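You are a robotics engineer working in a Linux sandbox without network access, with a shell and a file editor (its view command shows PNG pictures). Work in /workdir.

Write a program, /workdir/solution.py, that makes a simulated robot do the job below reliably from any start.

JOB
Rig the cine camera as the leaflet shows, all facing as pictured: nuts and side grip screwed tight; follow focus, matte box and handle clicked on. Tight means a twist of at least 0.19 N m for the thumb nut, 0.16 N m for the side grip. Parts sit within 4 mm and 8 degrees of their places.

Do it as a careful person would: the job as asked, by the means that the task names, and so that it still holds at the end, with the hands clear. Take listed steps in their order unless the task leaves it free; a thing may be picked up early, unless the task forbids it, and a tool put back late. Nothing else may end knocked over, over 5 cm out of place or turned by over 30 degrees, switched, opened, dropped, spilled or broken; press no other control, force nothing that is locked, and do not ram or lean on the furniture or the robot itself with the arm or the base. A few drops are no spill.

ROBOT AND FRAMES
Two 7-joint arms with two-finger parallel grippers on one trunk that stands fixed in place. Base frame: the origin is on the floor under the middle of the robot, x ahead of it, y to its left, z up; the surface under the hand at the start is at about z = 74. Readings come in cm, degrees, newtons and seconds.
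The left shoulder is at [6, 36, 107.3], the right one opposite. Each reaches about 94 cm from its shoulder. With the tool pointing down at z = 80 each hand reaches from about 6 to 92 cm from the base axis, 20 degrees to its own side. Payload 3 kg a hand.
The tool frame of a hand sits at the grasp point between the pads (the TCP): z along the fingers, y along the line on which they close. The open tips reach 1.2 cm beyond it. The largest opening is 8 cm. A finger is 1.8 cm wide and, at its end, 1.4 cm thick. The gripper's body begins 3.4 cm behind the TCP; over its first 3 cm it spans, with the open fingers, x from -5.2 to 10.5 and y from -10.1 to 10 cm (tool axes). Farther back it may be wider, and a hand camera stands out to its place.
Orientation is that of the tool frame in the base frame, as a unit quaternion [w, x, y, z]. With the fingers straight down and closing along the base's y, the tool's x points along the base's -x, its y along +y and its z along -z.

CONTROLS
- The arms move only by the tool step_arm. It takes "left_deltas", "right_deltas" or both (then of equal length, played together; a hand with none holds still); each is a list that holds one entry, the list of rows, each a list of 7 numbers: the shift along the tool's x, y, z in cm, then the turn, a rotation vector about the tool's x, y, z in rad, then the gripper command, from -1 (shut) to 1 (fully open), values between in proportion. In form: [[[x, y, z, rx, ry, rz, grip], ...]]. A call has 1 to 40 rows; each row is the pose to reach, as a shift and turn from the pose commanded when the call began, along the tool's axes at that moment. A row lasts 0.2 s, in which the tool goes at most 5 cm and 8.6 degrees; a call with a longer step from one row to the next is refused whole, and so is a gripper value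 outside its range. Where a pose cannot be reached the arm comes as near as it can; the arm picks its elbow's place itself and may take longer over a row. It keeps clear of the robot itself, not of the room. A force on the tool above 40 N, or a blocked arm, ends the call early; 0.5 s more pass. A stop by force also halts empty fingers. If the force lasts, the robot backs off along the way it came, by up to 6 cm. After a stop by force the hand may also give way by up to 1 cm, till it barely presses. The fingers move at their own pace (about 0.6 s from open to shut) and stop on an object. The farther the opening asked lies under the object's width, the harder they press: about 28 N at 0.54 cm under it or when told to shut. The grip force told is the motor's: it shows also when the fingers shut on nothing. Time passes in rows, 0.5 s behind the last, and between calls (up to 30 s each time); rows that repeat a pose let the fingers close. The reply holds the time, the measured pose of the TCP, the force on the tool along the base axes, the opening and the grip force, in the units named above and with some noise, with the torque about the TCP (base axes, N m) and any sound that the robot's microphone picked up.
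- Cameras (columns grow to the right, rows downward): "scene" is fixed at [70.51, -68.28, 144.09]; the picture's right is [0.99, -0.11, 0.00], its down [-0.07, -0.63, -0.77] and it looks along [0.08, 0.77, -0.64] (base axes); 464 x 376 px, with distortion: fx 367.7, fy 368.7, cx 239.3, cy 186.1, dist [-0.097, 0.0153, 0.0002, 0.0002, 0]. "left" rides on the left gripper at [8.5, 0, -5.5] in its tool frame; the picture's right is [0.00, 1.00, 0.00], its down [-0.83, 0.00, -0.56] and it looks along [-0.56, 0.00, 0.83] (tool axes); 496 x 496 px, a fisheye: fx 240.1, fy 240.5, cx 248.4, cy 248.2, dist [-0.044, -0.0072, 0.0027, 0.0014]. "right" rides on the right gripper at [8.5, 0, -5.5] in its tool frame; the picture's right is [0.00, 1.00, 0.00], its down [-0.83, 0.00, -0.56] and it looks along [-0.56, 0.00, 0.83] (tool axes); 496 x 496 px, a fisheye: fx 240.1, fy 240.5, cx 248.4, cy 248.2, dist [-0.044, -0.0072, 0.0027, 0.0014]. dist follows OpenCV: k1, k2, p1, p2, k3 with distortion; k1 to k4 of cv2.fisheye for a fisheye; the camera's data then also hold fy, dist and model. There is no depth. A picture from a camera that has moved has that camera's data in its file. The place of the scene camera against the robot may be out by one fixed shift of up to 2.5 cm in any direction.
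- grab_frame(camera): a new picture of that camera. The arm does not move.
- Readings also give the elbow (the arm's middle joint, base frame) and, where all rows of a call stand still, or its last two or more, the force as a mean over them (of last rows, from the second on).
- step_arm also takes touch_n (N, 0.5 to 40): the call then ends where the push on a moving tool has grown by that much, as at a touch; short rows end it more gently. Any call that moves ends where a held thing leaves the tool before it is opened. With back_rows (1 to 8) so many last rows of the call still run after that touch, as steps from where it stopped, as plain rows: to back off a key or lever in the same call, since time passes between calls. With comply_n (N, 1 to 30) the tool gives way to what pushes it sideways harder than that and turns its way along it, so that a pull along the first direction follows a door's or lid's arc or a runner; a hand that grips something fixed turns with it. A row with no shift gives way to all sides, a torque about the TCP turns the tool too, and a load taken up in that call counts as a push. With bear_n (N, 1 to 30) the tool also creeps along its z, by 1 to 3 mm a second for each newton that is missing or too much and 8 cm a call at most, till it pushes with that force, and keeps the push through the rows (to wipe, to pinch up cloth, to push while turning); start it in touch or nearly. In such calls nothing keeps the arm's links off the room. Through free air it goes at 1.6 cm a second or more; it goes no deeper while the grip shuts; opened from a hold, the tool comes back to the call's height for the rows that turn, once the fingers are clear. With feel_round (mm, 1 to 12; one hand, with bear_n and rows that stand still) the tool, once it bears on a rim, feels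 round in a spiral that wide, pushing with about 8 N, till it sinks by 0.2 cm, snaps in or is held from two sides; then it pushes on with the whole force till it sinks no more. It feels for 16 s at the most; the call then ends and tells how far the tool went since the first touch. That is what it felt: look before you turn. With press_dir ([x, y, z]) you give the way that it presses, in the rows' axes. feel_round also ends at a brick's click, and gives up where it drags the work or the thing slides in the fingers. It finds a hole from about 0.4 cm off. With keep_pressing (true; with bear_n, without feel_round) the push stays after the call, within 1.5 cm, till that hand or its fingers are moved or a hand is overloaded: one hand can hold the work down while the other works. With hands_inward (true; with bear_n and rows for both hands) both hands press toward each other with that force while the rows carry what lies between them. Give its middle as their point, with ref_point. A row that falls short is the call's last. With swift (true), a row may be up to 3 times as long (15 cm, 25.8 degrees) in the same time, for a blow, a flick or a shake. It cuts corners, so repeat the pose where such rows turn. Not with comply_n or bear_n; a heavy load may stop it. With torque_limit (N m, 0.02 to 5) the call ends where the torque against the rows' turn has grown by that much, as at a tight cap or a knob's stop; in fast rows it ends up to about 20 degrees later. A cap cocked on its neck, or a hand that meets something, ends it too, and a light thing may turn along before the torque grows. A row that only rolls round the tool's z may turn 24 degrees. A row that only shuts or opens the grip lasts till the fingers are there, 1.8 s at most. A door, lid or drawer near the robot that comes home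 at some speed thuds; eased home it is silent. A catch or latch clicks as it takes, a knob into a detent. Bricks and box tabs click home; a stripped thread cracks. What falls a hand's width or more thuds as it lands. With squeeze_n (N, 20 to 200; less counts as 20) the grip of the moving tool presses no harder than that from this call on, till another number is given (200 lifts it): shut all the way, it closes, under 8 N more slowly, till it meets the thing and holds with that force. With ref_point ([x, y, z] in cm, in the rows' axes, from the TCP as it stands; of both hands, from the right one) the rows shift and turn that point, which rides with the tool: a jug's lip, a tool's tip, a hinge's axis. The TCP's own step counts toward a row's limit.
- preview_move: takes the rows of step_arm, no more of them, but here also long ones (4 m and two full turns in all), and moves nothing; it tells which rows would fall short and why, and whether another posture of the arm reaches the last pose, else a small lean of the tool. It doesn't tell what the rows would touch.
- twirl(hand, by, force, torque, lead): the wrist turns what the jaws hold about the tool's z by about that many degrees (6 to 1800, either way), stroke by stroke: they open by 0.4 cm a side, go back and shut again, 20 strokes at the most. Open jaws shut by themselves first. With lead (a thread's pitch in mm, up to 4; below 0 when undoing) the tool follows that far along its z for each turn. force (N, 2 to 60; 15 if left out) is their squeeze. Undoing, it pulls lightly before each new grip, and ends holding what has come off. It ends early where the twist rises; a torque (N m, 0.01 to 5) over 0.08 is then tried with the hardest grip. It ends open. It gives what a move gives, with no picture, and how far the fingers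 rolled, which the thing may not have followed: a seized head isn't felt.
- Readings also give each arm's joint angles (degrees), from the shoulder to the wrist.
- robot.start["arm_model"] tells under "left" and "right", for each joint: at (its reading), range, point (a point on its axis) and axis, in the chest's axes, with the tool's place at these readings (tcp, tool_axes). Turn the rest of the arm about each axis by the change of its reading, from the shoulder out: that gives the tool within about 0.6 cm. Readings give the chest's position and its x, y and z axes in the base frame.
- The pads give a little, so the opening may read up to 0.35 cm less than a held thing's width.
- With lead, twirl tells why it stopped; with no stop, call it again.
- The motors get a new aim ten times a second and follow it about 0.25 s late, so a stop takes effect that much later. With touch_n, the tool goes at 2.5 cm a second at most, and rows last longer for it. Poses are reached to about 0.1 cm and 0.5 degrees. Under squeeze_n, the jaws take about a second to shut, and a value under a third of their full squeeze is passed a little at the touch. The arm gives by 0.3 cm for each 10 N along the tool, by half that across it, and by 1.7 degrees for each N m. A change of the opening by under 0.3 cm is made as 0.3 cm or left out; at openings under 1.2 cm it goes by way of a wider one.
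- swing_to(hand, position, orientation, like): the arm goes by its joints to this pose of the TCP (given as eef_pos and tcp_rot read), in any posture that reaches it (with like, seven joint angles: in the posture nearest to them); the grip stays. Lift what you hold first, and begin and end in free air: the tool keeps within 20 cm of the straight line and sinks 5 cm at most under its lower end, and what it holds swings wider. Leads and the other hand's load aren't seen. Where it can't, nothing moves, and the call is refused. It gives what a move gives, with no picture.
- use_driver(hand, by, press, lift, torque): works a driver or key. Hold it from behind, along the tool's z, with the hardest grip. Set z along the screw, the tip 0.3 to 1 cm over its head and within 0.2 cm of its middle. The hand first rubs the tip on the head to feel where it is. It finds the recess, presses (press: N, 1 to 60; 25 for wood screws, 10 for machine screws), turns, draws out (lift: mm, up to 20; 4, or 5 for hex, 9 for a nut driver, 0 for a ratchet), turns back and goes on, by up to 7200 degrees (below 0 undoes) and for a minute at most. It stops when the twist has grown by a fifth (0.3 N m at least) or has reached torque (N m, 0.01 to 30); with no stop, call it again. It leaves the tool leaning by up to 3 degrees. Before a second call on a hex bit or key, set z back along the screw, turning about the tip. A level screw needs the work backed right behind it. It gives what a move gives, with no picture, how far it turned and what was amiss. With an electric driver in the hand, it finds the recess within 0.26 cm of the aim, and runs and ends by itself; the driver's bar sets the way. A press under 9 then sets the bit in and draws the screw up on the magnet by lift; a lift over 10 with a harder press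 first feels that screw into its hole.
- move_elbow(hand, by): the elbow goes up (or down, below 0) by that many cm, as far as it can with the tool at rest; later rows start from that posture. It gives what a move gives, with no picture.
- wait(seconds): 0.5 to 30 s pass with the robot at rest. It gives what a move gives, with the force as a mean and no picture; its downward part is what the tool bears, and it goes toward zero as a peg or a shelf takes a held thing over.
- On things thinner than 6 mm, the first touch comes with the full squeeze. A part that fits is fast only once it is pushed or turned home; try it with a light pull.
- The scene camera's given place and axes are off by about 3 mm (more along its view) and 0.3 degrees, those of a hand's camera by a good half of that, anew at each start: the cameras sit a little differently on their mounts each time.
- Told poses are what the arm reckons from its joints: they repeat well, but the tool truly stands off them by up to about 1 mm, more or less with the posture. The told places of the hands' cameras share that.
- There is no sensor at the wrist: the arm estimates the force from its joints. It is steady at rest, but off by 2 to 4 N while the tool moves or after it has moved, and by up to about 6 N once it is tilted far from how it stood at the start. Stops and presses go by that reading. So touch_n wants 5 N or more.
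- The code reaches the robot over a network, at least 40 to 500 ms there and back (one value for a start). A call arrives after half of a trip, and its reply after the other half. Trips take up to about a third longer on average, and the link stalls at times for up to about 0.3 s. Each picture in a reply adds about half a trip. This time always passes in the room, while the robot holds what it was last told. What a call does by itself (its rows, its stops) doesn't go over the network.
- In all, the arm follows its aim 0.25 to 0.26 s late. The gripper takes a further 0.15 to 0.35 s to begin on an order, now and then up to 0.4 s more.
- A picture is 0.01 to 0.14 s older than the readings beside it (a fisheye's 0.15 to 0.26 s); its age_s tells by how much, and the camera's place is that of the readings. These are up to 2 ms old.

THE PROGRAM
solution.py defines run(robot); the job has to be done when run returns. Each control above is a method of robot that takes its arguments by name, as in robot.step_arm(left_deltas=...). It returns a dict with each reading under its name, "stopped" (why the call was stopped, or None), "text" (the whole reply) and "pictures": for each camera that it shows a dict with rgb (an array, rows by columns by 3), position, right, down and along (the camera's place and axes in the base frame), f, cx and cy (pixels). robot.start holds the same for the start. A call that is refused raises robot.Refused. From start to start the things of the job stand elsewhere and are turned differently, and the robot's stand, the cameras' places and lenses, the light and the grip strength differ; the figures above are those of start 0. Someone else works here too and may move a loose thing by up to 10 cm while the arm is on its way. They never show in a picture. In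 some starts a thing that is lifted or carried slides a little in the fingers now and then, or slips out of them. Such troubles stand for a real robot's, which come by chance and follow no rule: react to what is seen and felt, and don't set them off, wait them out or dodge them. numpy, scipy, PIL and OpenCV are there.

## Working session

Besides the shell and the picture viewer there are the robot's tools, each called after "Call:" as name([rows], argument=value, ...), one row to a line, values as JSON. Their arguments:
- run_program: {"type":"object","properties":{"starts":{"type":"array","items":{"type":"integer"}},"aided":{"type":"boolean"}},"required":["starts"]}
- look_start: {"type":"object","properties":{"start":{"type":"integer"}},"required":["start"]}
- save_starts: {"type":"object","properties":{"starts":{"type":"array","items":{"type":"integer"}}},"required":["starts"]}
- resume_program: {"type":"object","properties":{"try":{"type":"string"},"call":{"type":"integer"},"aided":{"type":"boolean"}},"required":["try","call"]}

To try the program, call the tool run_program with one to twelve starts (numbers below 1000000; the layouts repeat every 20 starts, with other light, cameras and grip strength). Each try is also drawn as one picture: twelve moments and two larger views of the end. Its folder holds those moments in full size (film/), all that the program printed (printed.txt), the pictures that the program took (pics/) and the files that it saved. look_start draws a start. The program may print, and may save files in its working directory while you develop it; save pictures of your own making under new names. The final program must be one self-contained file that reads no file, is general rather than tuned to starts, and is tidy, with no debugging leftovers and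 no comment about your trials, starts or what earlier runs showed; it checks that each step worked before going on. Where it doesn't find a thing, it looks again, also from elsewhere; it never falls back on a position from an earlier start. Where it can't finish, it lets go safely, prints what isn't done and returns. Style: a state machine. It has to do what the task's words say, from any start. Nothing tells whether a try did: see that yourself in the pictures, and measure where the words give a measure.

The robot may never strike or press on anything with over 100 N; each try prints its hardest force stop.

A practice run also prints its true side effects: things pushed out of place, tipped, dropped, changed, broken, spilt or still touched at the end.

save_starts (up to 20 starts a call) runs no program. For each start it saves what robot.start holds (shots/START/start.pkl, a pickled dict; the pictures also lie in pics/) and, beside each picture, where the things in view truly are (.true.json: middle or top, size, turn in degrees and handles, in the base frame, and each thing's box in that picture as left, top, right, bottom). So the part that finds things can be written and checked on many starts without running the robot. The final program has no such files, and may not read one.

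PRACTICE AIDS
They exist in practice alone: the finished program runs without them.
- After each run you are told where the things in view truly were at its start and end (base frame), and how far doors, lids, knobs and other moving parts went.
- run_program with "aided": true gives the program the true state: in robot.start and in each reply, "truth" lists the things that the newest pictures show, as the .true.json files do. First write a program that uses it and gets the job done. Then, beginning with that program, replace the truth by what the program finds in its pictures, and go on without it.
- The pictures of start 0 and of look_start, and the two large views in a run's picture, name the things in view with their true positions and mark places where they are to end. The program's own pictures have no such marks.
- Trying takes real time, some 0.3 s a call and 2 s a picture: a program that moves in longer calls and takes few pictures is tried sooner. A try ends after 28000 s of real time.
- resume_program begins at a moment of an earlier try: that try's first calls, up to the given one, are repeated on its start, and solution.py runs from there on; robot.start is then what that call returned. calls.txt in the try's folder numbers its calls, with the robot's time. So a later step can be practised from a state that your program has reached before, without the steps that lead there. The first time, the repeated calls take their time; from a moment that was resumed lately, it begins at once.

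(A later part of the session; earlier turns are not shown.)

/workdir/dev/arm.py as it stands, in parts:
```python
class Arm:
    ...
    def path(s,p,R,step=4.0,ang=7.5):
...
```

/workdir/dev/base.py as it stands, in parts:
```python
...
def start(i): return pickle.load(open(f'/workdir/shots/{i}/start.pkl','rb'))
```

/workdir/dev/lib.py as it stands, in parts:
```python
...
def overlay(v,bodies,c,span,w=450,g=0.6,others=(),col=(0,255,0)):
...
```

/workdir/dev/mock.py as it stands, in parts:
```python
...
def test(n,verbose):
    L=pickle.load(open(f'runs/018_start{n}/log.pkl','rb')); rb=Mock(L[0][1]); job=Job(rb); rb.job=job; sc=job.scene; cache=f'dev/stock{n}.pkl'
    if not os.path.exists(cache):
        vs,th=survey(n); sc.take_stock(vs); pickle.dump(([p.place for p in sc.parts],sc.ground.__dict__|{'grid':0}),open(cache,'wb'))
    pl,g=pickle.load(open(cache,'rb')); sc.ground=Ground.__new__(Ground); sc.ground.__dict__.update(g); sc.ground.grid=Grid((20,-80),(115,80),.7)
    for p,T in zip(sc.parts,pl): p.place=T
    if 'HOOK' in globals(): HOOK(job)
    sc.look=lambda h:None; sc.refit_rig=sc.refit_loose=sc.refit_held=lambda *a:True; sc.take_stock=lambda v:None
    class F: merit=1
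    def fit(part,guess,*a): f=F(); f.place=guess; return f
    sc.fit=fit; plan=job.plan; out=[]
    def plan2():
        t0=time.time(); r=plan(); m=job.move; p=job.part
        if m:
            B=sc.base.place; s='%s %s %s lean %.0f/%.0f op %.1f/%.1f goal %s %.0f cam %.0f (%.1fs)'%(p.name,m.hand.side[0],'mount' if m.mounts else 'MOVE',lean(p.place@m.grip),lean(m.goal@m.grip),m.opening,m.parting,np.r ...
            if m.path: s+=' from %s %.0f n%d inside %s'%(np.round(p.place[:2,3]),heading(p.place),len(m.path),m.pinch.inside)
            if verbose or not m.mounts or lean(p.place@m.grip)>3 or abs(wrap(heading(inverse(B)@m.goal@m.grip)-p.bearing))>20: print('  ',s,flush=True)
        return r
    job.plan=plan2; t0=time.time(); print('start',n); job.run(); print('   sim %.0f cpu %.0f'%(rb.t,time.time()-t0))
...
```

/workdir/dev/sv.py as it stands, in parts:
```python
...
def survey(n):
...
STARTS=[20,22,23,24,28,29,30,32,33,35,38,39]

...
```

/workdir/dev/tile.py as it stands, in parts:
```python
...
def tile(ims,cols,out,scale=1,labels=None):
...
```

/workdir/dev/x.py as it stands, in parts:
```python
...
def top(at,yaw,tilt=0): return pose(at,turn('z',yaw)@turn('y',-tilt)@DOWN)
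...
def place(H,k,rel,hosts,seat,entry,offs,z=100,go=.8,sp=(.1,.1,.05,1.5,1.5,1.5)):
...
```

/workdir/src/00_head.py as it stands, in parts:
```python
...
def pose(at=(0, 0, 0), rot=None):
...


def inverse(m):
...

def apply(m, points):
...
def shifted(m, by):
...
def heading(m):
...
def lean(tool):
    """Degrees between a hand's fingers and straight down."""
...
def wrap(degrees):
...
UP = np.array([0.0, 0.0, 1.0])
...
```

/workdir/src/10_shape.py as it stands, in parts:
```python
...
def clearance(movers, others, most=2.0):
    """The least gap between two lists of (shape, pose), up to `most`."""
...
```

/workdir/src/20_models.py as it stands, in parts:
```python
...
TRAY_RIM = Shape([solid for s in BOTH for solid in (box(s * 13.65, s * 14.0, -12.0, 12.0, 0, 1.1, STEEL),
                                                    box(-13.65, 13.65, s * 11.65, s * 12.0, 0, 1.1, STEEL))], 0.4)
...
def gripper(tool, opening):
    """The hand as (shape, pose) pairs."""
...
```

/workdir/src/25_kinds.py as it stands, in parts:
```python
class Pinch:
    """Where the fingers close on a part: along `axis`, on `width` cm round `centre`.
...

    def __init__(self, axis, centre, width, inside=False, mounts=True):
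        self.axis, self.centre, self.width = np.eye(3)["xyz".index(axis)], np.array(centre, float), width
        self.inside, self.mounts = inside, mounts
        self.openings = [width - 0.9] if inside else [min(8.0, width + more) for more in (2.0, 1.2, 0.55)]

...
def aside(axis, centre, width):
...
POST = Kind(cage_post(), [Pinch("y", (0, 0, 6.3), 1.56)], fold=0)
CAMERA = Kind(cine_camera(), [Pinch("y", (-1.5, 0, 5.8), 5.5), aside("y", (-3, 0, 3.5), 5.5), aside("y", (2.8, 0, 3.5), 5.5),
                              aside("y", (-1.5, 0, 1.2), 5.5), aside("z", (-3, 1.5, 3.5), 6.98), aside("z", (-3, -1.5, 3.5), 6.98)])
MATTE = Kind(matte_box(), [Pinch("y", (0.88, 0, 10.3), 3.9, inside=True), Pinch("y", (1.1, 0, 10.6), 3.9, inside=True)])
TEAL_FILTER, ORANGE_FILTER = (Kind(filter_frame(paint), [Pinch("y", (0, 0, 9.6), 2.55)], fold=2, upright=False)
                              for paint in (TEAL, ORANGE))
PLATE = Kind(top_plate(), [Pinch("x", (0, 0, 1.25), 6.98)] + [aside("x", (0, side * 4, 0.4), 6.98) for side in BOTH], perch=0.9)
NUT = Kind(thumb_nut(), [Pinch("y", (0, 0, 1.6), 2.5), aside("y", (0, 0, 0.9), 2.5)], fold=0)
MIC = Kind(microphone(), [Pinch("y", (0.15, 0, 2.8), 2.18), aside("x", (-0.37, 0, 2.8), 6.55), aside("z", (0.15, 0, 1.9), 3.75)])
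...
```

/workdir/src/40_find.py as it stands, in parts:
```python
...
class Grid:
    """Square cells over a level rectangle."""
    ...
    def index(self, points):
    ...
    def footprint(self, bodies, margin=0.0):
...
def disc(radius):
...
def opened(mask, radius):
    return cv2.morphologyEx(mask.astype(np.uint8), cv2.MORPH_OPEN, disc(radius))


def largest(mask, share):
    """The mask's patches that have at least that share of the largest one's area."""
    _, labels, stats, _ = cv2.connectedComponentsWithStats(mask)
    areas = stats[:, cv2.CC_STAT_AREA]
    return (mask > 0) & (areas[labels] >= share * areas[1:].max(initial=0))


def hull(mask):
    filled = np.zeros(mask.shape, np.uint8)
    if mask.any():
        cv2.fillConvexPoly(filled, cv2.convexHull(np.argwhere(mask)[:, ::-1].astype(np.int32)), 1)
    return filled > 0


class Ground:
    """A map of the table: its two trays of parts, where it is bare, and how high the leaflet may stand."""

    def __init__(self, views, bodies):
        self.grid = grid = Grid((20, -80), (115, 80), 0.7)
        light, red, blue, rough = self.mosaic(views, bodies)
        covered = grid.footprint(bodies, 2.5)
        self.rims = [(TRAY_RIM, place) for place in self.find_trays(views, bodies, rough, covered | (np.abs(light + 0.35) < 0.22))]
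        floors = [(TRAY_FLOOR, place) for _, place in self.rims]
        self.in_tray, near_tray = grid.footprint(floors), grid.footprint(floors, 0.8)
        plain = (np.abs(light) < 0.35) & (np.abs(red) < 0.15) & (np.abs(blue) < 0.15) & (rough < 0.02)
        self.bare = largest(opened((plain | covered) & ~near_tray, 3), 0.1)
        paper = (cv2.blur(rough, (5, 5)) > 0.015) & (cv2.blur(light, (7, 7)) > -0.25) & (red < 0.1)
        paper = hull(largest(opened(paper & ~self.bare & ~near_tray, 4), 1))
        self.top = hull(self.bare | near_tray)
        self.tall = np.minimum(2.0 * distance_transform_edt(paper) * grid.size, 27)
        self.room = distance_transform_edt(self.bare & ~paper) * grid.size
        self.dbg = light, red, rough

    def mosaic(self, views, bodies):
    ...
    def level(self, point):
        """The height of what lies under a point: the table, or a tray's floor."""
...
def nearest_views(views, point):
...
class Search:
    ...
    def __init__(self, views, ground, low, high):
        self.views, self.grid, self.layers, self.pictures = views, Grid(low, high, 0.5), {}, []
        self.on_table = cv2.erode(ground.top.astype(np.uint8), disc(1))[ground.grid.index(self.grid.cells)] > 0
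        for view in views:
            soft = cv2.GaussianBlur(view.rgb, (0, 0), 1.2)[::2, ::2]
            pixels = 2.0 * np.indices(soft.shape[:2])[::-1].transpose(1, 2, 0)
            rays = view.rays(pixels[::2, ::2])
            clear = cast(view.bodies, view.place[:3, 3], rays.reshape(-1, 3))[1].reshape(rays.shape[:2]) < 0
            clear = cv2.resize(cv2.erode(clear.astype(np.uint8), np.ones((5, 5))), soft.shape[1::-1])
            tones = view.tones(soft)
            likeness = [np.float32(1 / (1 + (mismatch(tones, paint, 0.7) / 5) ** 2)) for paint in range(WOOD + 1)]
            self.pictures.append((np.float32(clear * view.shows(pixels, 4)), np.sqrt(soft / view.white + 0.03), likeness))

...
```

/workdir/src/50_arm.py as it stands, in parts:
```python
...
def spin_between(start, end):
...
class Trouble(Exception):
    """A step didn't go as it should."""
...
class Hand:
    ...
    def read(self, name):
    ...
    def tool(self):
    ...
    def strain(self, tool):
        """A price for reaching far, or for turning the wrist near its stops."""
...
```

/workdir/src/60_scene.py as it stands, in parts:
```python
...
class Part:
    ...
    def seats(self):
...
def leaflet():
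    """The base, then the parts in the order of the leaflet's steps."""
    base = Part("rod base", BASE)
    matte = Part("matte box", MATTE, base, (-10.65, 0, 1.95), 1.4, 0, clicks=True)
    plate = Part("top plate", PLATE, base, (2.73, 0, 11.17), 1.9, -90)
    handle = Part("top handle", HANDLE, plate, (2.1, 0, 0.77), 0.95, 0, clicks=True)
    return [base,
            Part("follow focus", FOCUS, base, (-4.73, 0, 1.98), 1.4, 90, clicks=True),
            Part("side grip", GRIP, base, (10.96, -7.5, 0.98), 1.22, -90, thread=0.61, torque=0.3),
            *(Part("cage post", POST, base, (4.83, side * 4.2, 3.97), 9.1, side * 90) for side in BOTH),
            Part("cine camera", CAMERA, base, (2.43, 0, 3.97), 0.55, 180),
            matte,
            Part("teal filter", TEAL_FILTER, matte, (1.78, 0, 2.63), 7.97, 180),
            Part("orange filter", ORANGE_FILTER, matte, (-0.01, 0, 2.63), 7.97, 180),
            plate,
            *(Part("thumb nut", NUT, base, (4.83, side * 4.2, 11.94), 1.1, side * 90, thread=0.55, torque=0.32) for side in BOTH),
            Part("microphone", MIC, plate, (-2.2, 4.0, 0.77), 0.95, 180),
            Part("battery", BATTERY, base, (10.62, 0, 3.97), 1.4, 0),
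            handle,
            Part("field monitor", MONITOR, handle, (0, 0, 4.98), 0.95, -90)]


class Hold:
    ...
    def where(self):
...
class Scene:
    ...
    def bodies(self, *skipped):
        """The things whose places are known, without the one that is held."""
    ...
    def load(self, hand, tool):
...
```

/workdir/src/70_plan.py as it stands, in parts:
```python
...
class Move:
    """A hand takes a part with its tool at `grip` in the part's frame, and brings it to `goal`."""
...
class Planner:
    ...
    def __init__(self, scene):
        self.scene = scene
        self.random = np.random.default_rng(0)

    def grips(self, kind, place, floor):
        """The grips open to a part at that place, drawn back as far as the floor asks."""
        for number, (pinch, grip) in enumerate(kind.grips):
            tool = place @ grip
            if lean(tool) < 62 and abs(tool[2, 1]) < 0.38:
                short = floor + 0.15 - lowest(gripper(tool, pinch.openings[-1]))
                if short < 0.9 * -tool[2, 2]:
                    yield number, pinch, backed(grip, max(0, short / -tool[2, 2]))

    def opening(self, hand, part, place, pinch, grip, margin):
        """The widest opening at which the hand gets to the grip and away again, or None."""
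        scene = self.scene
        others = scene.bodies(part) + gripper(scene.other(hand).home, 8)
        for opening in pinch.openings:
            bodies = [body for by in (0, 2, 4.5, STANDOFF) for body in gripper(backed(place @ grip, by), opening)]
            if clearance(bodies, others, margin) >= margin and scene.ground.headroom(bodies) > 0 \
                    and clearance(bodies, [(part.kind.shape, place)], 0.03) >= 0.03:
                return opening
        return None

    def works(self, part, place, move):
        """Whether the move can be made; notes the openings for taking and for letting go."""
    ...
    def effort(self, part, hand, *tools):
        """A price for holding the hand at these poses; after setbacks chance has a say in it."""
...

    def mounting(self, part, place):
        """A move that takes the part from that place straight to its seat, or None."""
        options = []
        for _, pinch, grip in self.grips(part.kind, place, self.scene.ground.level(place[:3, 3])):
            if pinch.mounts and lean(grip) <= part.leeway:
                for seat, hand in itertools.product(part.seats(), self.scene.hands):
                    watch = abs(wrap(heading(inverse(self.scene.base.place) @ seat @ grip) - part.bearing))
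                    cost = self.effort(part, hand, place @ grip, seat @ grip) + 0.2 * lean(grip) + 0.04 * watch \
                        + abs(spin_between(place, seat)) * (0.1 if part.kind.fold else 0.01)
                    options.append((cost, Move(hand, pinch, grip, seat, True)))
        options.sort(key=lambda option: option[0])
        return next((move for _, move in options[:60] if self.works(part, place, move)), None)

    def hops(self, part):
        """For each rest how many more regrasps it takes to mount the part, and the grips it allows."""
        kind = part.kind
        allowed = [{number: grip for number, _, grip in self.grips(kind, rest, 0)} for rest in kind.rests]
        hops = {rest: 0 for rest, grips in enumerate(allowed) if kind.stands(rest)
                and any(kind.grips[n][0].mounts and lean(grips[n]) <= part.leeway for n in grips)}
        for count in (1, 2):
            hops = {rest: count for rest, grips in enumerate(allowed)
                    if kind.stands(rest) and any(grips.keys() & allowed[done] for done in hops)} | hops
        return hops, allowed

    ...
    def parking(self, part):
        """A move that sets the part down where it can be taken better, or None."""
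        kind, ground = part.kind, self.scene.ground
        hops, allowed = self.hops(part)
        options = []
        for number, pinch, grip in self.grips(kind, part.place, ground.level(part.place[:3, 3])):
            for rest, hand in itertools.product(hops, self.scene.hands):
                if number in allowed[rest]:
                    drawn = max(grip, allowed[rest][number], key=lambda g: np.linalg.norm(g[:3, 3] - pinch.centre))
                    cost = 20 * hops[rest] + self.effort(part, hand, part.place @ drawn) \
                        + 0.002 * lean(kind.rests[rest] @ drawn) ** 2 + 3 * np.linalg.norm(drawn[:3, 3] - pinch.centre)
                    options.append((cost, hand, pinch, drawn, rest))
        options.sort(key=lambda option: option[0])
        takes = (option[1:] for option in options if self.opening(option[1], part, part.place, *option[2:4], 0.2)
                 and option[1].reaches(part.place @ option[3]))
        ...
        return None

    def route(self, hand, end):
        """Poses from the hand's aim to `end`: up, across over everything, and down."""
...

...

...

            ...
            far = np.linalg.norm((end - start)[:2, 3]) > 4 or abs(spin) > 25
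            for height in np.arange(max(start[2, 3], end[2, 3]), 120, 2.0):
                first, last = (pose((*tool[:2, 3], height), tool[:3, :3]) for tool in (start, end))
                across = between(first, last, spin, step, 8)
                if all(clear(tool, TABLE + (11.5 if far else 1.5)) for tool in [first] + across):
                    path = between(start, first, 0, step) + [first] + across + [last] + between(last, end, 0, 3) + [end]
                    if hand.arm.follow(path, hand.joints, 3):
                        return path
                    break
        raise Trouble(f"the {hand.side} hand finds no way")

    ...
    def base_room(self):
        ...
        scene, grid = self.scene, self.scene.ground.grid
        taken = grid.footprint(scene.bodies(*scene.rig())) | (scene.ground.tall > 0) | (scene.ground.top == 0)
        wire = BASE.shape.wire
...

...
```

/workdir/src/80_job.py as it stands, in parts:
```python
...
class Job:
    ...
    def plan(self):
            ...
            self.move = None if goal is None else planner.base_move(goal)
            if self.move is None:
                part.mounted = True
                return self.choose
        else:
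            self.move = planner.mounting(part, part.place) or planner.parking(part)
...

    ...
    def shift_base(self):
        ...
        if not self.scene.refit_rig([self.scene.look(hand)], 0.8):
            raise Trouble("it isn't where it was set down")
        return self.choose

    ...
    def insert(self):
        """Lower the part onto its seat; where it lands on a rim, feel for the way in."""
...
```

View /workdir/v/a.png

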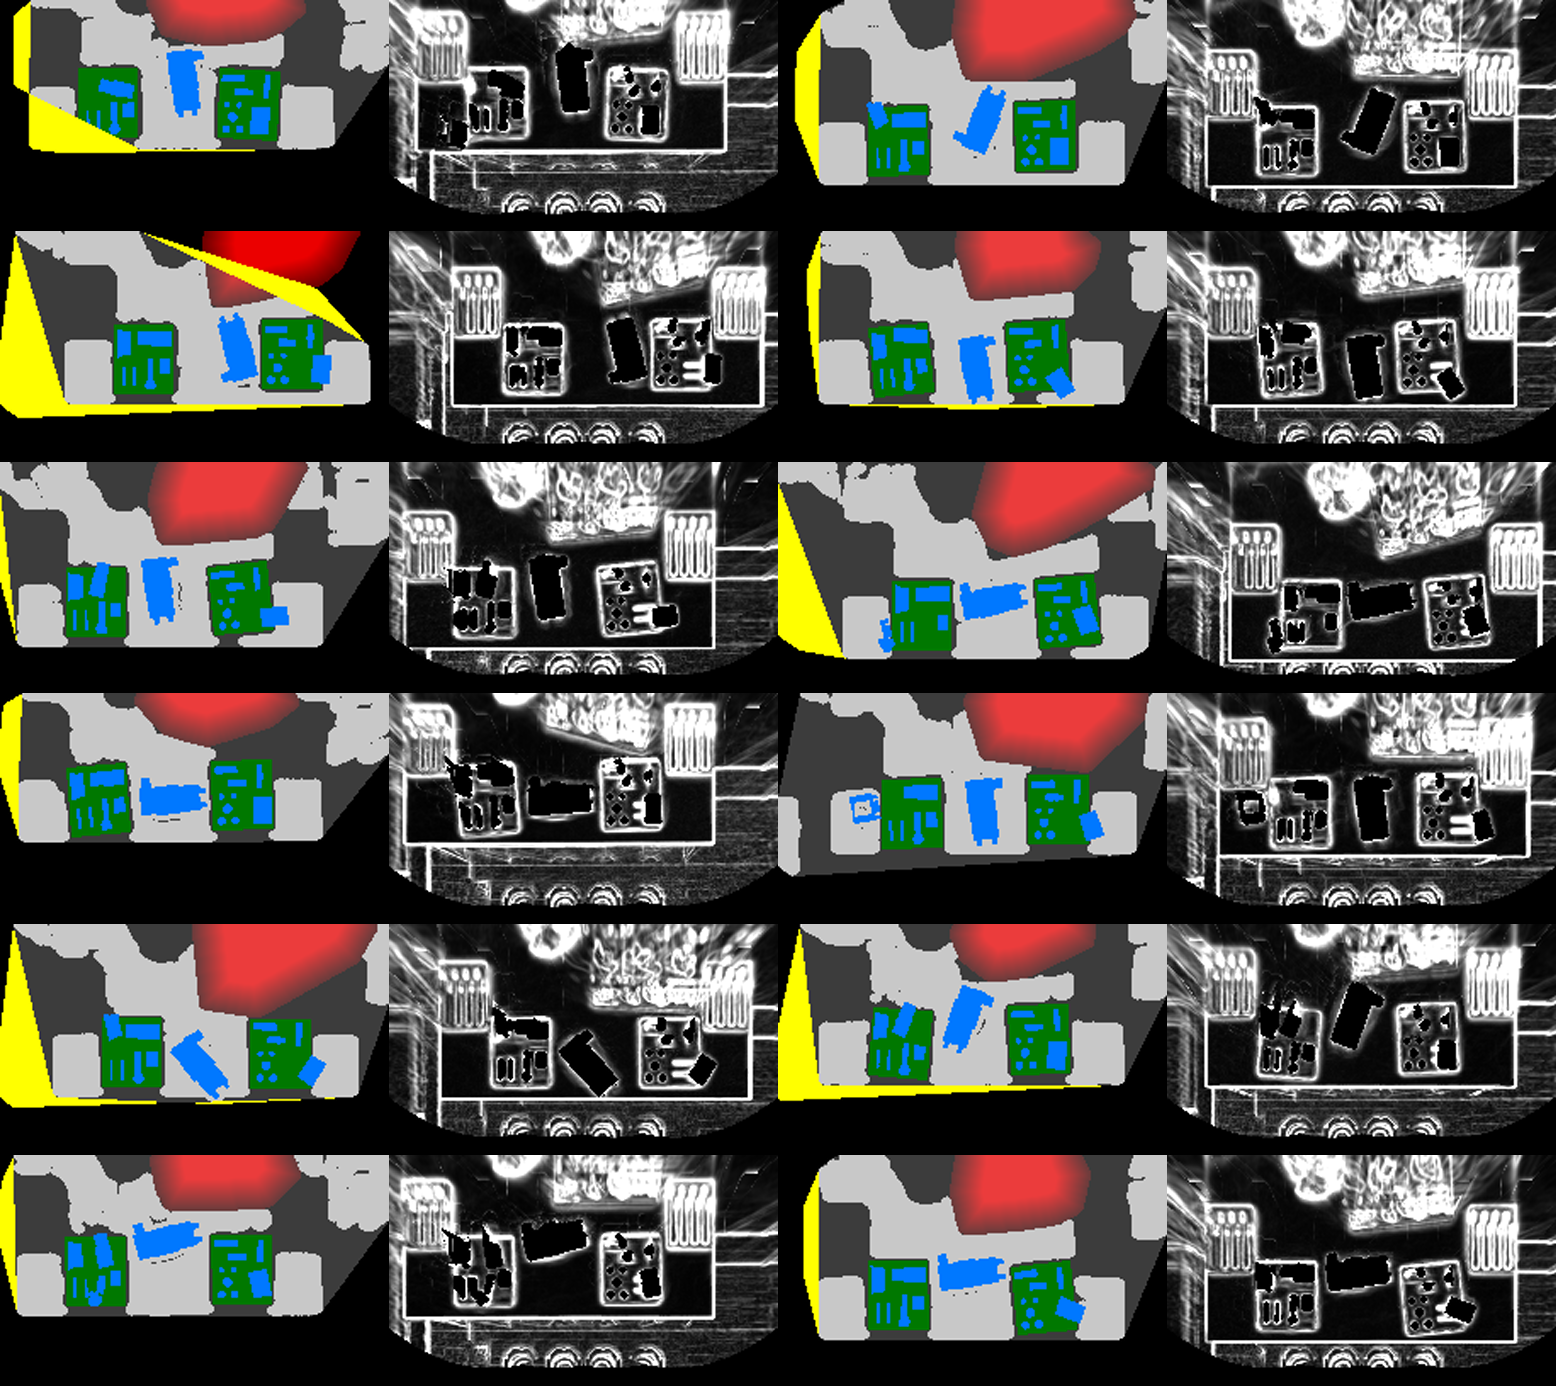

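```bash
cd /workdir; export OMP_NUM_THREADS=1 OPENBLAS_NUM_THREADS=1; python3 - <<'E'
s=open('src/40_find.py').read()
a=s.index('        plain = (np.abs(light)'); b=s.index('        paper = (cv2.blur')
s=s[:a]+'''        pale = (np.abs(light) < 0.35) & (np.abs(red) < 0.15) & (np.abs(blue) < 0.15)
        self.top = hull(largest(opened(pale, 2), 0.03))
        joined = largest(opened(pale & (rough < 0.02) | covered | grid.footprint(floors, 3), 3), 1)
        bare = opened(joined & (pale & (rough < 0.02) | covered) & ~near_tray, 3) > 0
'''+s[b:]
s=s.replace("paper & ~self.bare &","paper & ~bare &").replace("        self.top = hull(self.bare | near_tray)\n","").replace("self.bare & ~paper","bare & ~paper").replace("        self.dbg = light, red, rough\n","")
open('src/40_find.py','w').write(s)
E
cat > dev/g4.py <<'E'
from sv import *
ims=[];rs=[]
for n in [int(a) for a in sys.argv[1:]] or STARTS:
    vs,th=survey(n); pl,_=pickle.load(open(f'dev/stock{n}.pkl','rb')); B=[(p.kind.shape,T) for p,T in zip(leaflet(),pl)]
    g=Ground(vs,B); g0=Ground(vs,[])
    im=np.zeros(g.top.shape+(3,),np.uint8); im[g0.top]=60; im[g.room>0]=200; im[g.in_tray]=(0,120,0); im[...,2]=np.where(g.tall>0,100+g.tall*5,im[...,2])
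    im[g.grid.footprint(B)]=(255,120,0); ims+=[im[::-1,::-1]]
    pickle.dump((pl,g.__dict__|{'grid':0,'rims':[T for _,T in g.rims]}),open(f'dev/stock{n}.pkl','wb'))
tile(ims,3,'v/a.png',1.7,STARTS)
E
python3 dev/g4.py
```

```text
(no output)
```

View /workdir/v/a.png

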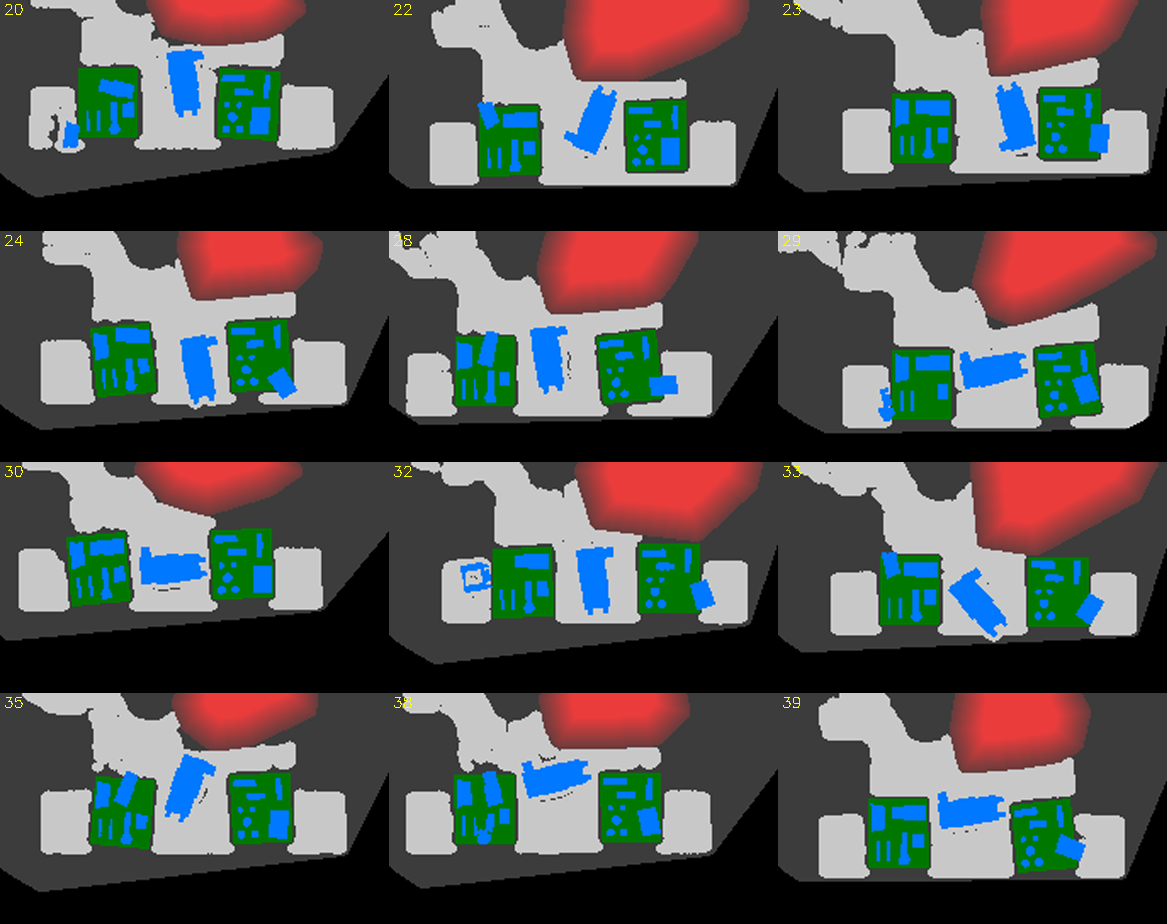

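```bash
cd /workdir; export OMP_NUM_THREADS=1 OPENBLAS_NUM_THREADS=1
python3 - <<'E'
def sub(f,*pairs):
    s=open(f).read()
    for a,b in zip(pairs[::2],pairs[1::2]):
        assert s.count(a)==1,(f,a,s.count(a)); s=s.replace(a,b)
    open(f,'w').write(s)
open('dev/sub.py','w').write('''def sub(f,*pairs):
    f='/workdir/src/'+f if '/' not in f else f
    s=open(f).read()
    for a,b in zip(pairs[::2],pairs[1::2]):
        assert s.count(a)==1,(f,a,s.count(a)); s=s.replace(a,b)
    open(f,'w').write(s)
def cut(f,a,b,new):
    f='/workdir/src/'+f if '/' not in f else f
    s=open(f).read(); assert s.count(a)==1,(a,s.count(a)); i=s.index(a); j=s.index(b,i) if b else len(s)
    open(f,'w').write(s[:i]+new+s[j:])
''')
sub('src/40_find.py','''        self.top = hull(largest(opened(pale, 2), 0.03))
        joined = largest(opened(pale & (rough < 0.02) | covered | grid.footprint(floors, 3), 3), 1)
        bare = opened(joined & (pale & (rough < 0.02) | covered) & ~near_tray, 3) > 0
''','''        plain = (pale & (rough < 0.02)) | covered
        joined = largest(opened(plain | grid.footprint(floors, 3), 3), 1)
        bare = closed(opened(joined & plain & ~near_tray, 3), 2) & ~near_tray
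        self.top = closed(opened(pale, 2), 14)
''','''    return cv2.morphologyEx(mask.astype(np.uint8), cv2.MORPH_OPEN, disc(radius))
''','''    return cv2.morphologyEx(mask.astype(np.uint8), cv2.MORPH_OPEN, disc(radius)) > 0


def closed(mask, radius):
    return ~opened(~mask, radius)
''','connectedComponentsWithStats(mask)','connectedComponentsWithStats(mask.astype(np.uint8))','return (mask > 0) & (areas','return mask & (areas',
'''def largest(mask, share):
    """The mask's patches that have at least that share of the largest one's area."""''','def largest(mask):',
'>= share * areas','>= areas','3), 3), 1)','3), 3))','4), 1))','4)))',
"cv2.erode(ground.top.astype(np.uint8), disc(1))[ground.grid.index(self.grid.cells)] > 0","ground.top[ground.grid.index(self.grid.cells)]")
sub('src/70_plan.py','''            for height in np.arange(max(start[2, 3], end[2, 3]), 120, 2.0):
                first, last = (pose((*tool[:2, 3], height), tool[:3, :3]) for tool in (start, end))''','''            for height in np.arange(min(start[2, 3], end[2, 3]), 120, 2.0):
                first, last = (shifted(tool, max(0, height - tool[2, 3]) * UP) for tool in (start, end))''',
'for tool in [first] + across):','for tool in [first, last] + across):',
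'''                        return path
                    break
''','''                        return path
''',
"others = scene.bodies(part) + gripper(scene.other(hand).home, 8)","others = scene.bodies(part, *self.ignored) + scene.ground.rims + gripper(scene.other(hand).home, 8)",
"        self.random = np.random.default_rng(0)\n","        self.random = np.random.default_rng(0)\n        self.ignored = []\n",
"+ 0.2 * lean(grip) + 0.04 * watch \\","+ 0.2 * lean(grip) + 0.04 * watch + pinch.price \\",
"(scene.ground.top == 0)","~scene.ground.top",
'''    def route(self''','''    def clearing(self, part):
        """A loose neighbour that is in the way of taking the part, and a move that sets it aside."""
        loose = [other for other in self.scene.parts if not other.mounted and other is not part and other.place is not None]
        for other in sorted(loose, key=lambda other: clearance([other.body], [part.body], 12))[:4]:
            self.ignored = [other]
            helps = self.mounting(part, part.place) or self.parking(part)
            self.ignored = []
            move = helps and self.parking(other)
            if move:
                return other, move
        return part, None

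    def route(self''')
sub('src/25_kinds.py','inside=False, mounts=True):','inside=False, mounts=True, price=0):','self.inside, self.mounts = inside, mounts','self.inside, self.mounts, self.price = inside, mounts, price',
'Pinch("y", (0, 0, 1.6), 2.5)','Pinch("y", (0, 0, 1.85), 2.5)',
'[Pinch("x", (0, 0, 1.25), 6.98)] +','[Pinch("x", (0, 0, 1.25), 6.98), Pinch("x", (2.1, 0, 2.08), 1.0, price=8)] +',
'Pinch("y", (1.1, 0, 10.6), 3.9, inside=True)','Pinch("y", (1.1, 0, 10.6), 3.9, inside=True, price=8)',
'[Pinch("y", (-1.5, 0, 5.8), 5.5),','[Pinch("y", (-1.5, 0, 5.8), 5.5), Pinch("y", (-1.5, 0, 6.7), 5.5, price=8),')
sub('src/60_scene.py','1.4, 0, clicks=True)\n    plate','1.4, 180, clicks=True)\n    plate','(10.62, 0, 3.97), 1.4, 0)','(10.62, 0, 3.97), 1.4, -90)','0.77), 0.95, 180)','0.77), 0.95, 0)')
sub('src/80_job.py','''            if self.move is None:
                raise Trouble("no hand''','''            if self.move is None:
                self.part, self.move = planner.clearing(part)
            if self.move is None:
                raise Trouble("no hand''','''set down")
        return self.plan''','''set down")
        return self.choose''')
sub('dev/mock.py',"sc.ground.grid=Grid((20,-80),(115,80),.7)","sc.ground.grid=Grid((20,-80),(115,80),.7); sc.ground.rims=[(TRAY_RIM,T) for T in g['rims']]","{'grid':0}","{'grid':0,'rims':[T for _,T in sc.ground.rims]}","s='%s %s %s lean","s='%s %s p%d %s lean","m.hand.side[0],","m.hand.side[0],p.kind.pinches.index(m.pinch),","or not m.mounts or","or not m.mounts or m.pinch.price or")
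E
python3 dev/g4.py; (python3 dev/mock.py 20 22 23 24 28 29 > /tmp/m1.txt 2>&1 &  python3 dev/mock.py 30 32 33 35 38 39 > /tmp/m2.txt 2>&1; wait); cat /tmp/m1.txt /tmp/m2.txt
```

```text
start 20
   rod base l p3 MOVE lean 0/0 op 3.5/3.5 goal [70.  6. 74.] 7 cam -180 (0.9s) from [80.  4.] 7 n10 inside False
   rod base l p0 MOVE lean 0/0 op 4.3/4.3 goal [63.  8. 74.] -80 cam 3 (0.8s) from [70.  6.] 7 n18 inside True
   follow focus l p1 MOVE lean 15/15 op 7.2/7.2 goal [74. 60. 74.] -90 cam 170 (0.2s)
   battery l p0 mount lean 0/0 op 7.4/7.4 goal [65. -3. 78.] -80 cam -180 (0.0s)
The camera is rigged.
   sim 556 cpu 5
start 22
   rod base r p0 MOVE lean 0/0 op 4.3/4.3 goal [54. -1. 74.] -90 cam -159 (0.9s) from [66. -5.] 159 n23 inside True
   follow focus l p1 MOVE lean 15/15 op 7.2/7.2 goal [53. 53. 74.] -90 cam 180 (0.2s)
   battery l p0 mount lean 0/0 op 7.4/7.4 goal [ 54. -12.  78.] 90 cam 180 (0.0s)
The camera is rigged.
   sim 539 cpu 4
start 23
   rod base r p0 MOVE lean 0/0 op 4.3/4.3 goal [56. -7. 74.] -90 cam 166 (0.8s) from [ 67. -18.] -166 n18 inside True
   follow focus l p1 MOVE lean 15/15 op 7.2/7.2 goal [57. 43. 74.] -90 cam 180 (0.3s)
   top plate r p1 mount lean 17/0 op 3.0/3.0 goal [ 56. -10.  85.] -90 cam 90 (0.0s)
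   battery l p0 mount lean 0/0 op 7.4/7.4 goal [ 56. -18.  78.] -90 cam -180 (0.1s)
The camera is rigged.
   sim 545 cpu 4
start 24
   rod base r p0 MOVE lean 0/0 op 4.3/4.3 goal [58.  2. 74.] -90 cam 170 (0.8s) from [57. -2.] 10 n21 inside True
   follow focus l p1 MOVE lean 15/15 op 7.2/7.2 goal [53. 50. 74.] -90 cam 180 (0.3s)
   top plate r p1 mount lean 1/0 op 3.0/3.0 goal [58. -1. 85.] -90 cam 90 (0.1s)
   battery l p0 mount lean 0/0 op 7.4/7.4 goal [58. -9. 78.] 90 cam 180 (0.0s)
The camera is rigged.
   sim 541 cpu 4
start 28
   rod base l p0 MOVE lean 0/0 op 4.3/4.3 goal [53. 10. 74.] -90 cam -9 (0.8s) from [62. 14.] 9 n19 inside True
   follow focus l p1 MOVE lean 0/0 op 7.2/7.2 goal [53. 64. 74.] -90 cam -0 (0.2s)
   follow focus l p0 mount lean 0/0 op 3.8/2.3 goal [53. 15. 76.] -90 cam -90 (0.0s)
   matte box l p1 MOVE lean 0/0 op 3.0/3.0 goal [55. 64. 74.] -90 cam 180 (2.1s)
   top plate r p1 mount lean 10/0 op 3.0/3.0 goal [53.  8. 85.] -90 cam -90 (0.0s)
   battery l p0 mount lean 0/0 op 7.4/7.4 goal [53. -0. 78.] -90 cam -180 (0.0s)
The camera is rigged.
   sim 567 cpu 6
start 29
   rod base r p0 MOVE lean 0/0 op 4.3/4.3 goal [54. -7. 74.] -90 cam -101 (0.9s) from [58. -9.] 101 n31 inside True
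   follow focus l p1 MOVE lean 8/16 op 7.2/7.2 goal [47. 41. 75.] 24 cam -158 (0.1s)
   follow focus l p1 MOVE lean 31/60 op 7.2/7.2 goal [47. 44. 74.] 30 cam -60 (0.1s)
   top plate r p1 mount lean 1/0 op 3.0/3.0 goal [ 54. -10.  85.] -90 cam -90 (0.0s)
   battery l p0 mount lean 0/0 op 7.4/7.4 goal [ 54. -18.  78.] 90 cam 180 (0.1s)
The camera is rigged.
   sim 566 cpu 4
start 30
   rod base l p0 MOVE lean 0/0 op 4.3/4.3 goal [63. 10. 74.] -80 cam -84 (0.9s) from [71.  8.] 94 n35 inside True
   follow focus l p1 MOVE lean 15/15 op 7.2/7.2 goal [64. 60. 74.] -90 cam 170 (0.3s)
   follow focus l p0 mount lean 0/0 op 3.8/2.3 goal [63. 15. 76.] -80 cam -90 (0.0s)
   battery l p0 mount lean 0/0 op 7.4/7.4 goal [65. -0. 78.] -80 cam 180 (0.0s)
   top handle r p0 MOVE lean 30/2 op 4.1/4.1 goal [ 69. -45.  75.] -90 cam 170 (0.2s)
   top handle r p0 mount lean 28/0 op 4.1/4.1 goal [64.  6. 86.] -80 cam -0 (0.0s)
The camera is rigged.
   sim 571 cpu 4
start 32
   rod base r p0 MOVE lean 0/0 op 4.3/4.3 goal [61. -3. 74.] -90 cam 172 (0.8s) from [66. -4.] 8 n19 inside True
   follow focus l p1 MOVE lean 15/15 op 7.2/7.2 goal [57. 46. 74.] -90 cam 180 (0.2s)
   matte box l p1 MOVE lean 46/2 op 3.0/3.0 goal [65. 42. 74.] -90 cam 180 (0.1s)
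   matte box l p0 mount lean 43/0 op 3.0/3.0 goal [61.  8. 76.] -90 cam -180 (0.0s)
   top plate r p0 mount lean 10/0 op 8.0/8.0 goal [61. -6. 85.] -90 cam -90 (0.0s)
   battery l p0 mount lean 0/0 op 7.4/7.4 goal [ 61. -14.  78.] -90 cam -180 (0.1s)
top handle: no hand can take it as it lies
top handle: no hand can take it as it lies
top handle: no hand can take it as it lies
top handle: no hand can take it as it lies
top handle: no hand can take it as it lies
top handle: no hand can take it as it lies
top handle: no hand can take it as it lies
top handle: no hand can take it as it lies
top handle: no hand can take it as it lies
Not done: top handle, field monitor
   sim 725 cpu 7
start 33
   rod base r p0 MOVE lean 0/0 op 4.3/4.3 goal [56. -4. 74.] -90 cam 138 (0.9s) from [55. -3.] 42 n25 inside True
   follow focus l p1 MOVE lean 15/15 op 7.2/7.2 goal [64. 46. 74.] -90 cam 180 (0.2s)
   top plate r p0 mount lean 9/0 op 8.0/8.0 goal [56. -7. 85.] -90 cam -90 (0.0s)
   battery l p0 mount lean 0/0 op 7.4/7.4 goal [ 56. -15.  78.] -90 cam -180 (0.1s)
   top handle r p0 mount lean 15/15 op 4.1/4.1 goal [56. -9. 86.] -90 cam -180 (0.0s)
The camera is rigged.
   sim 539 cpu 4
start 35
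   rod base l p2 MOVE lean 0/0 op 3.5/3.5 goal [65.  3. 74.] -19 cam -180 (0.9s) from [75.  4.] -19 n10 inside False
   rod base l p0 MOVE lean 0/0 op 4.3/4.3 goal [61.  2. 74.] -90 cam 19 (0.8s) from [65.  3.] -19 n15 inside True
   follow focus l p1 MOVE lean 15/15 op 7.2/7.2 goal [64. 53. 74.] -90 cam 180 (0.2s)
   matte box l p1 MOVE lean 0/0 op 3.0/3.0 goal [65. 53. 74.] -90 cam 180 (2.2s)
   top plate r p1 mount lean 0/0 op 3.0/3.0 goal [61. -1. 85.] -90 cam -90 (0.0s)
   thumb nut r p0 MOVE lean 15/15 op 3.0/4.5 goal [ 55. -48.  74.] 0 cam -30 (0.7s)
   battery l p0 mount lean 0/0 op 7.4/7.4 goal [61. -9. 78.] -90 cam 180 (0.0s)
The camera is rigged.
   sim 612 cpu 8
start 38
   rod base l p0 MOVE lean 0/0 op 4.3/4.3 goal [58. 10. 74.] -80 cam 85 (0.9s) from [80. 10.] 105 n36 inside True
follow focus: no hand can take it as it lies
follow focus: no hand can take it as it lies
follow focus: no hand can take it as it lies
follow focus: no hand can take it as it lies
follow focus: no hand can take it as it lies
follow focus: no hand can take it as it lies
follow focus: no hand can take it as it lies
follow focus: no hand can take it as it lies
follow focus: no hand can take it as it lies
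Not done: follow focus, side grip, cage post, cage post, cine camera, matte box, teal filter, orange filter, top plate, thumb nut, thumb nut, microphone, battery, top handle, field monitor
   sim 290 cpu 33
start 39
   rod base l p0 MOVE lean 0/0 op 4.3/4.3 goal [54.  1. 74.] -90 cam 82 (0.8s) from [66.  0.] 98 n31 inside True
   follow focus l p1 MOVE lean 15/15 op 7.2/7.2 goal [53. 53. 74.] -90 cam -180 (0.2s)
   top plate r p1 mount lean 2/0 op 3.0/3.0 goal [54. -2. 85.] -90 cam -90 (0.0s)
   battery l p0 mount lean 0/0 op 7.4/7.4 goal [ 54. -10.  78.] 90 cam 180 (0.0s)
The camera is rigged.
   sim 539 cpu 3
```

```bash
cd /workdir; export OMP_NUM_THREADS=1 OPENBLAS_NUM_THREADS=1; python3 - <<'E'
import sys; sys.path.insert(0,'dev')
from sub import *
sub('40_find.py','paper = hull(largest(opened(paper & ~bare & ~near_tray, 4)))','paper = closed(largest(opened(paper & ~bare & ~near_tray, 4)), 12)','np.minimum(2.0 * distance_transform_edt(paper) * grid.size, 27)','np.clip(1.7 * (distance_transform_edt(paper) * grid.size - 1), 0, 27)')
cut('40_find.py','def hull(mask)','class Ground','')
cut('70_plan.py','    def mounting(self','    def hops','''    def mounting(self, part, place):
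        """A move that takes the part from that place straight to its seat, or None."""
        options = []
        for (_, pinch, grip), hand in itertools.product(self.grips(part.kind, place), self.scene.hands):
            if pinch.mounts and lean(grip) <= part.leeway and hand.strain(place @ grip) < 20 \\
                    and self.opening(hand, part, place, pinch, grip, 0.2):
                for seat in part.seats():
                    watch = abs(wrap(heading(inverse(self.scene.base.place) @ seat @ grip) - part.bearing))
                    cost = self.effort(part, hand, place @ grip, seat @ grip) + 0.2 * lean(grip) + 0.04 * watch \\
                        + pinch.price + abs(spin_between(place, seat)) * (0.1 if part.kind.fold else 0.01)
                    options.append((cost, Move(hand, pinch, grip, seat, True)))
        options.sort(key=lambda option: option[0])
        return next((move for _, move in options[:60] if self.works(part, place, move)), None)

''')
sub('70_plan.py','''    def grips(self, kind, place, floor):
        """The grips open to a part at that place, drawn back as far as the floor asks."""
''','''    def grips(self, kind, place, floor=None):
        """The grips open to a part at that place, drawn back as far as the floor asks."""
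        floor = self.scene.ground.level(place[:3, 3]) if floor is None else floor
''','self.grips(kind, part.place, ground.level(part.place[:3, 3]))','self.grips(kind, part.place)')
E
python3 dev/g4.py; python3 dev/t8.py 38 | cut -c1-220; cat > dev/t10.py <<'E'
from sv import *
n=int(sys.argv[1]); k=int(sys.argv[2]); vs,th=survey(n); pl,_=pickle.load(open(f'dev/stock{n}.pkl','rb')); P=leaflet(); c=apply(pl[k],P[k].kind.shape.centre)
tile([overlay(v,[(P[k].kind.shape,pl[k])],c,float(sys.argv[3]),400) for v in nearest_views(vs,c)],4,'v/a.png')
E
python3 dev/t10.py 38 1 26
```

```text
start 38
   rod base l p0 MOVE lean 0/0 op 4.3/4.3 goal [58. 10. 74.] -80 cam 85 (0.9s) from [80. 10.] 105 n36 inside True
NOPARK follow focus [[0.11, 0.98, 0.18, 60.13], [-0.05, -0.17, 0.98, 37.42], [0.99, -0.12, 0.03, 75.78], [0.0, 0.0, 0.0, 1.0]] 74.4 {0: 0, 1: 1, 2: 1, 3: 2, 4: 1}
    1 lean 44 hd -94 [('matte box', np.float64(-1.0)), ('teal filter', np.float64(-2.4)), ('orange filter', np.float64(-2.2))] self 0.11 head inf [True, False]
    1 lean 29 hd -96 [('teal filter', np.float64(-1.1)), ('orange filter', np.float64(-2.5))] self 0.16 head inf [True, False]
    1 lean 15 hd -98 [('teal filter', np.float64(-0.4)), ('orange filter', np.float64(-2.2))] self 0.28 head inf [True, False]
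    1 lean 7 hd -100 [('orange filter', np.float64(-0.4))] self 0.28 head inf [True, False]
    1 lean 18 hd -102 [('orange filter', np.float64(-0.8))] self 0.21 head inf [True, False]
    1 lean 32 hd -104 [('battery', np.float64(-0.6))] self -0.12 head inf [False, False]
    1 lean 29 hd 84 [('teal filter', np.float64(-0.6)), ('orange filter', np.float64(-2.5))] self 0.16 head inf [True, False]
    1 lean 15 hd 82 [('teal filter', np.float64(-0.7)), ('orange filter', np.float64(-2.2))] self 0.28 head inf [True, False]
    1 lean 7 hd 80 [('teal filter', np.float64(-0.8)), ('orange filter', np.float64(-0.0))] self 0.28 head inf [True, False]
    1 lean 18 hd 78 [('teal filter', np.float64(-0.7)), ('orange filter', np.float64(-0.1))] self 0.21 head inf [True, False]
    1 lean 32 hd 76 [('battery', np.float64(-0.6))] self -0.12 head inf [True, False]
    1 lean 47 hd 73 [('battery', np.float64(-2.4))] self -0.40 head inf [True, False]
    2 lean 59 hd -89 [('matte box', np.float64(0.1)), ('teal filter', np.float64(-2.6)), ('orange filter', np.float64(-2.2))] self -0.39 head inf [True, False]
    2 lean 44 hd -94 [('matte box', np.float64(0.1)), ('teal filter', np.float64(-2.3)), ('orange filter', np.float64(-2.4))] self -0.38 head inf [True, False]
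    2 lean 29 hd -96 [('teal filter', np.float64(-1.1)), ('orange filter', np.float64(-2.5))] self -0.37 head inf [True, False]
    2 lean 15 hd -98 [('orange filter', np.float64(-1.0))] self -0.32 head inf [True, False]
    2 lean 7 hd -100 [('orange filter', np.float64(-1.1))] self -0.34 head inf [True, False]
    2 lean 18 hd -102 [('orange filter', np.float64(-0.3))] self -0.36 head inf [True, False]
    2 lean 32 hd -104 [('battery', np.float64(-1.2))] self -0.38 head inf [False, False]
    2 lean 29 hd 84 [('teal filter', np.float64(-1.0)), ('orange filter', np.float64(-2.5))] self -0.37 head inf [True, False]
    2 lean 15 hd 82 [('teal filter', np.float64(-1.2)), ('orange filter', np.float64(-1.0))] self -0.32 head inf [True, False]
    2 lean 7 hd 80 [('teal filter', np.float64(-0.6))] self -0.34 head inf [True, False]
    2 lean 18 hd 78 [] self -0.40 head inf [True, False]
    2 lean 32 hd 76 [('battery', np.float64(-1.2))] self -0.38 head inf [True, False]
    2 lean 47 hd 73 [('battery', np.float64(-2.6))] self -0.39 head inf [True, False]
    3 lean 7 hd -10 [('cine camera', np.float64(-1.1)), ('teal filter', np.float64(0.1)), ('orange filter', np.float64(-2.3)), ('battery', np.float64(-1.3))] self 0.28 head inf [True, False]
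    3 lean 22 hd -10 [('cine camera', np.float64(-2.6)), ('orange filter', np.float64(-2.2)), ('battery', np.float64(-2.3))] self 0.28 head inf [True, False]
    3 lean 37 hd -9 [('cine camera', np.float64(-2.7)), ('matte box', np.float64(-0.9)), ('orange filter', np.float64(-1.1)), ('battery', np.float64(-2.4))] self 0.28 head inf [True, False]
    3 lean 53 hd -12 [('teal filter', np.float64(-0.8)), ('orange filter', np.float64(-2.1))] self -1.06 head inf [False, False]
    3 lean 38 hd -11 [('teal filter', np.float64(-0.8)), ('orange filter', np.float64(-2.5))] self -1.11 head inf [True, False]
    3 lean 23 hd -11 [('teal filter', np.float64(-0.5)), ('orange filter', np.float64(-2.4))] self -0.30 head inf [False, False]
    3 lean 8 hd -10 [('teal filter', np.float64(-0.2)), ('orange filter', np.float64(-2.3))] self 0.28 head inf [True, False]
    3 lean 7 hd 170 [('teal filter', np.float64(0.1)), ('orange filter', np.float64(-2.3)), ('battery', np.float64(-1.3))] self 0.28 head inf [True, False]
    3 lean 22 hd 170 [('cine camera', np.float64(0.1)), ('orange filter', np.float64(-2.2)), ('battery', np.float64(-2.3))] self 0.28 head inf [True, False]
    3 lean 37 hd 171 [('cine camera', np.float64(-1.2)), ('matte box', np.float64(-0.9)), ('orange filter', np.float64(-1.1)), ('battery', np.float64(-2.4))] self 0.28 head inf [True, False]
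    3 lean 52 hd 172 [('cine camera', np.float64(-2.7)), ('matte box', np.float64(-0.9)), ('orange filter', np.float64(-0.2)), ('battery', np.float64(-2.5))] self 0.28 head inf [True, False]
    3 lean 38 hd 169 [('teal filter', np.float64(-0.8)), ('orange filter', np.float64(-2.5))] self 0.28 head inf [True, False]
    3 lean 23 hd 169 [('teal filter', np.float64(-0.5)), ('orange filter', np.float64(-2.4))] self 0.28 head inf [True, False]
    3 lean 8 hd 170 [('teal filter', np.float64(-0.2)), ('orange filter', np.float64(-2.3))] self 0.28 head inf [True, False]
```

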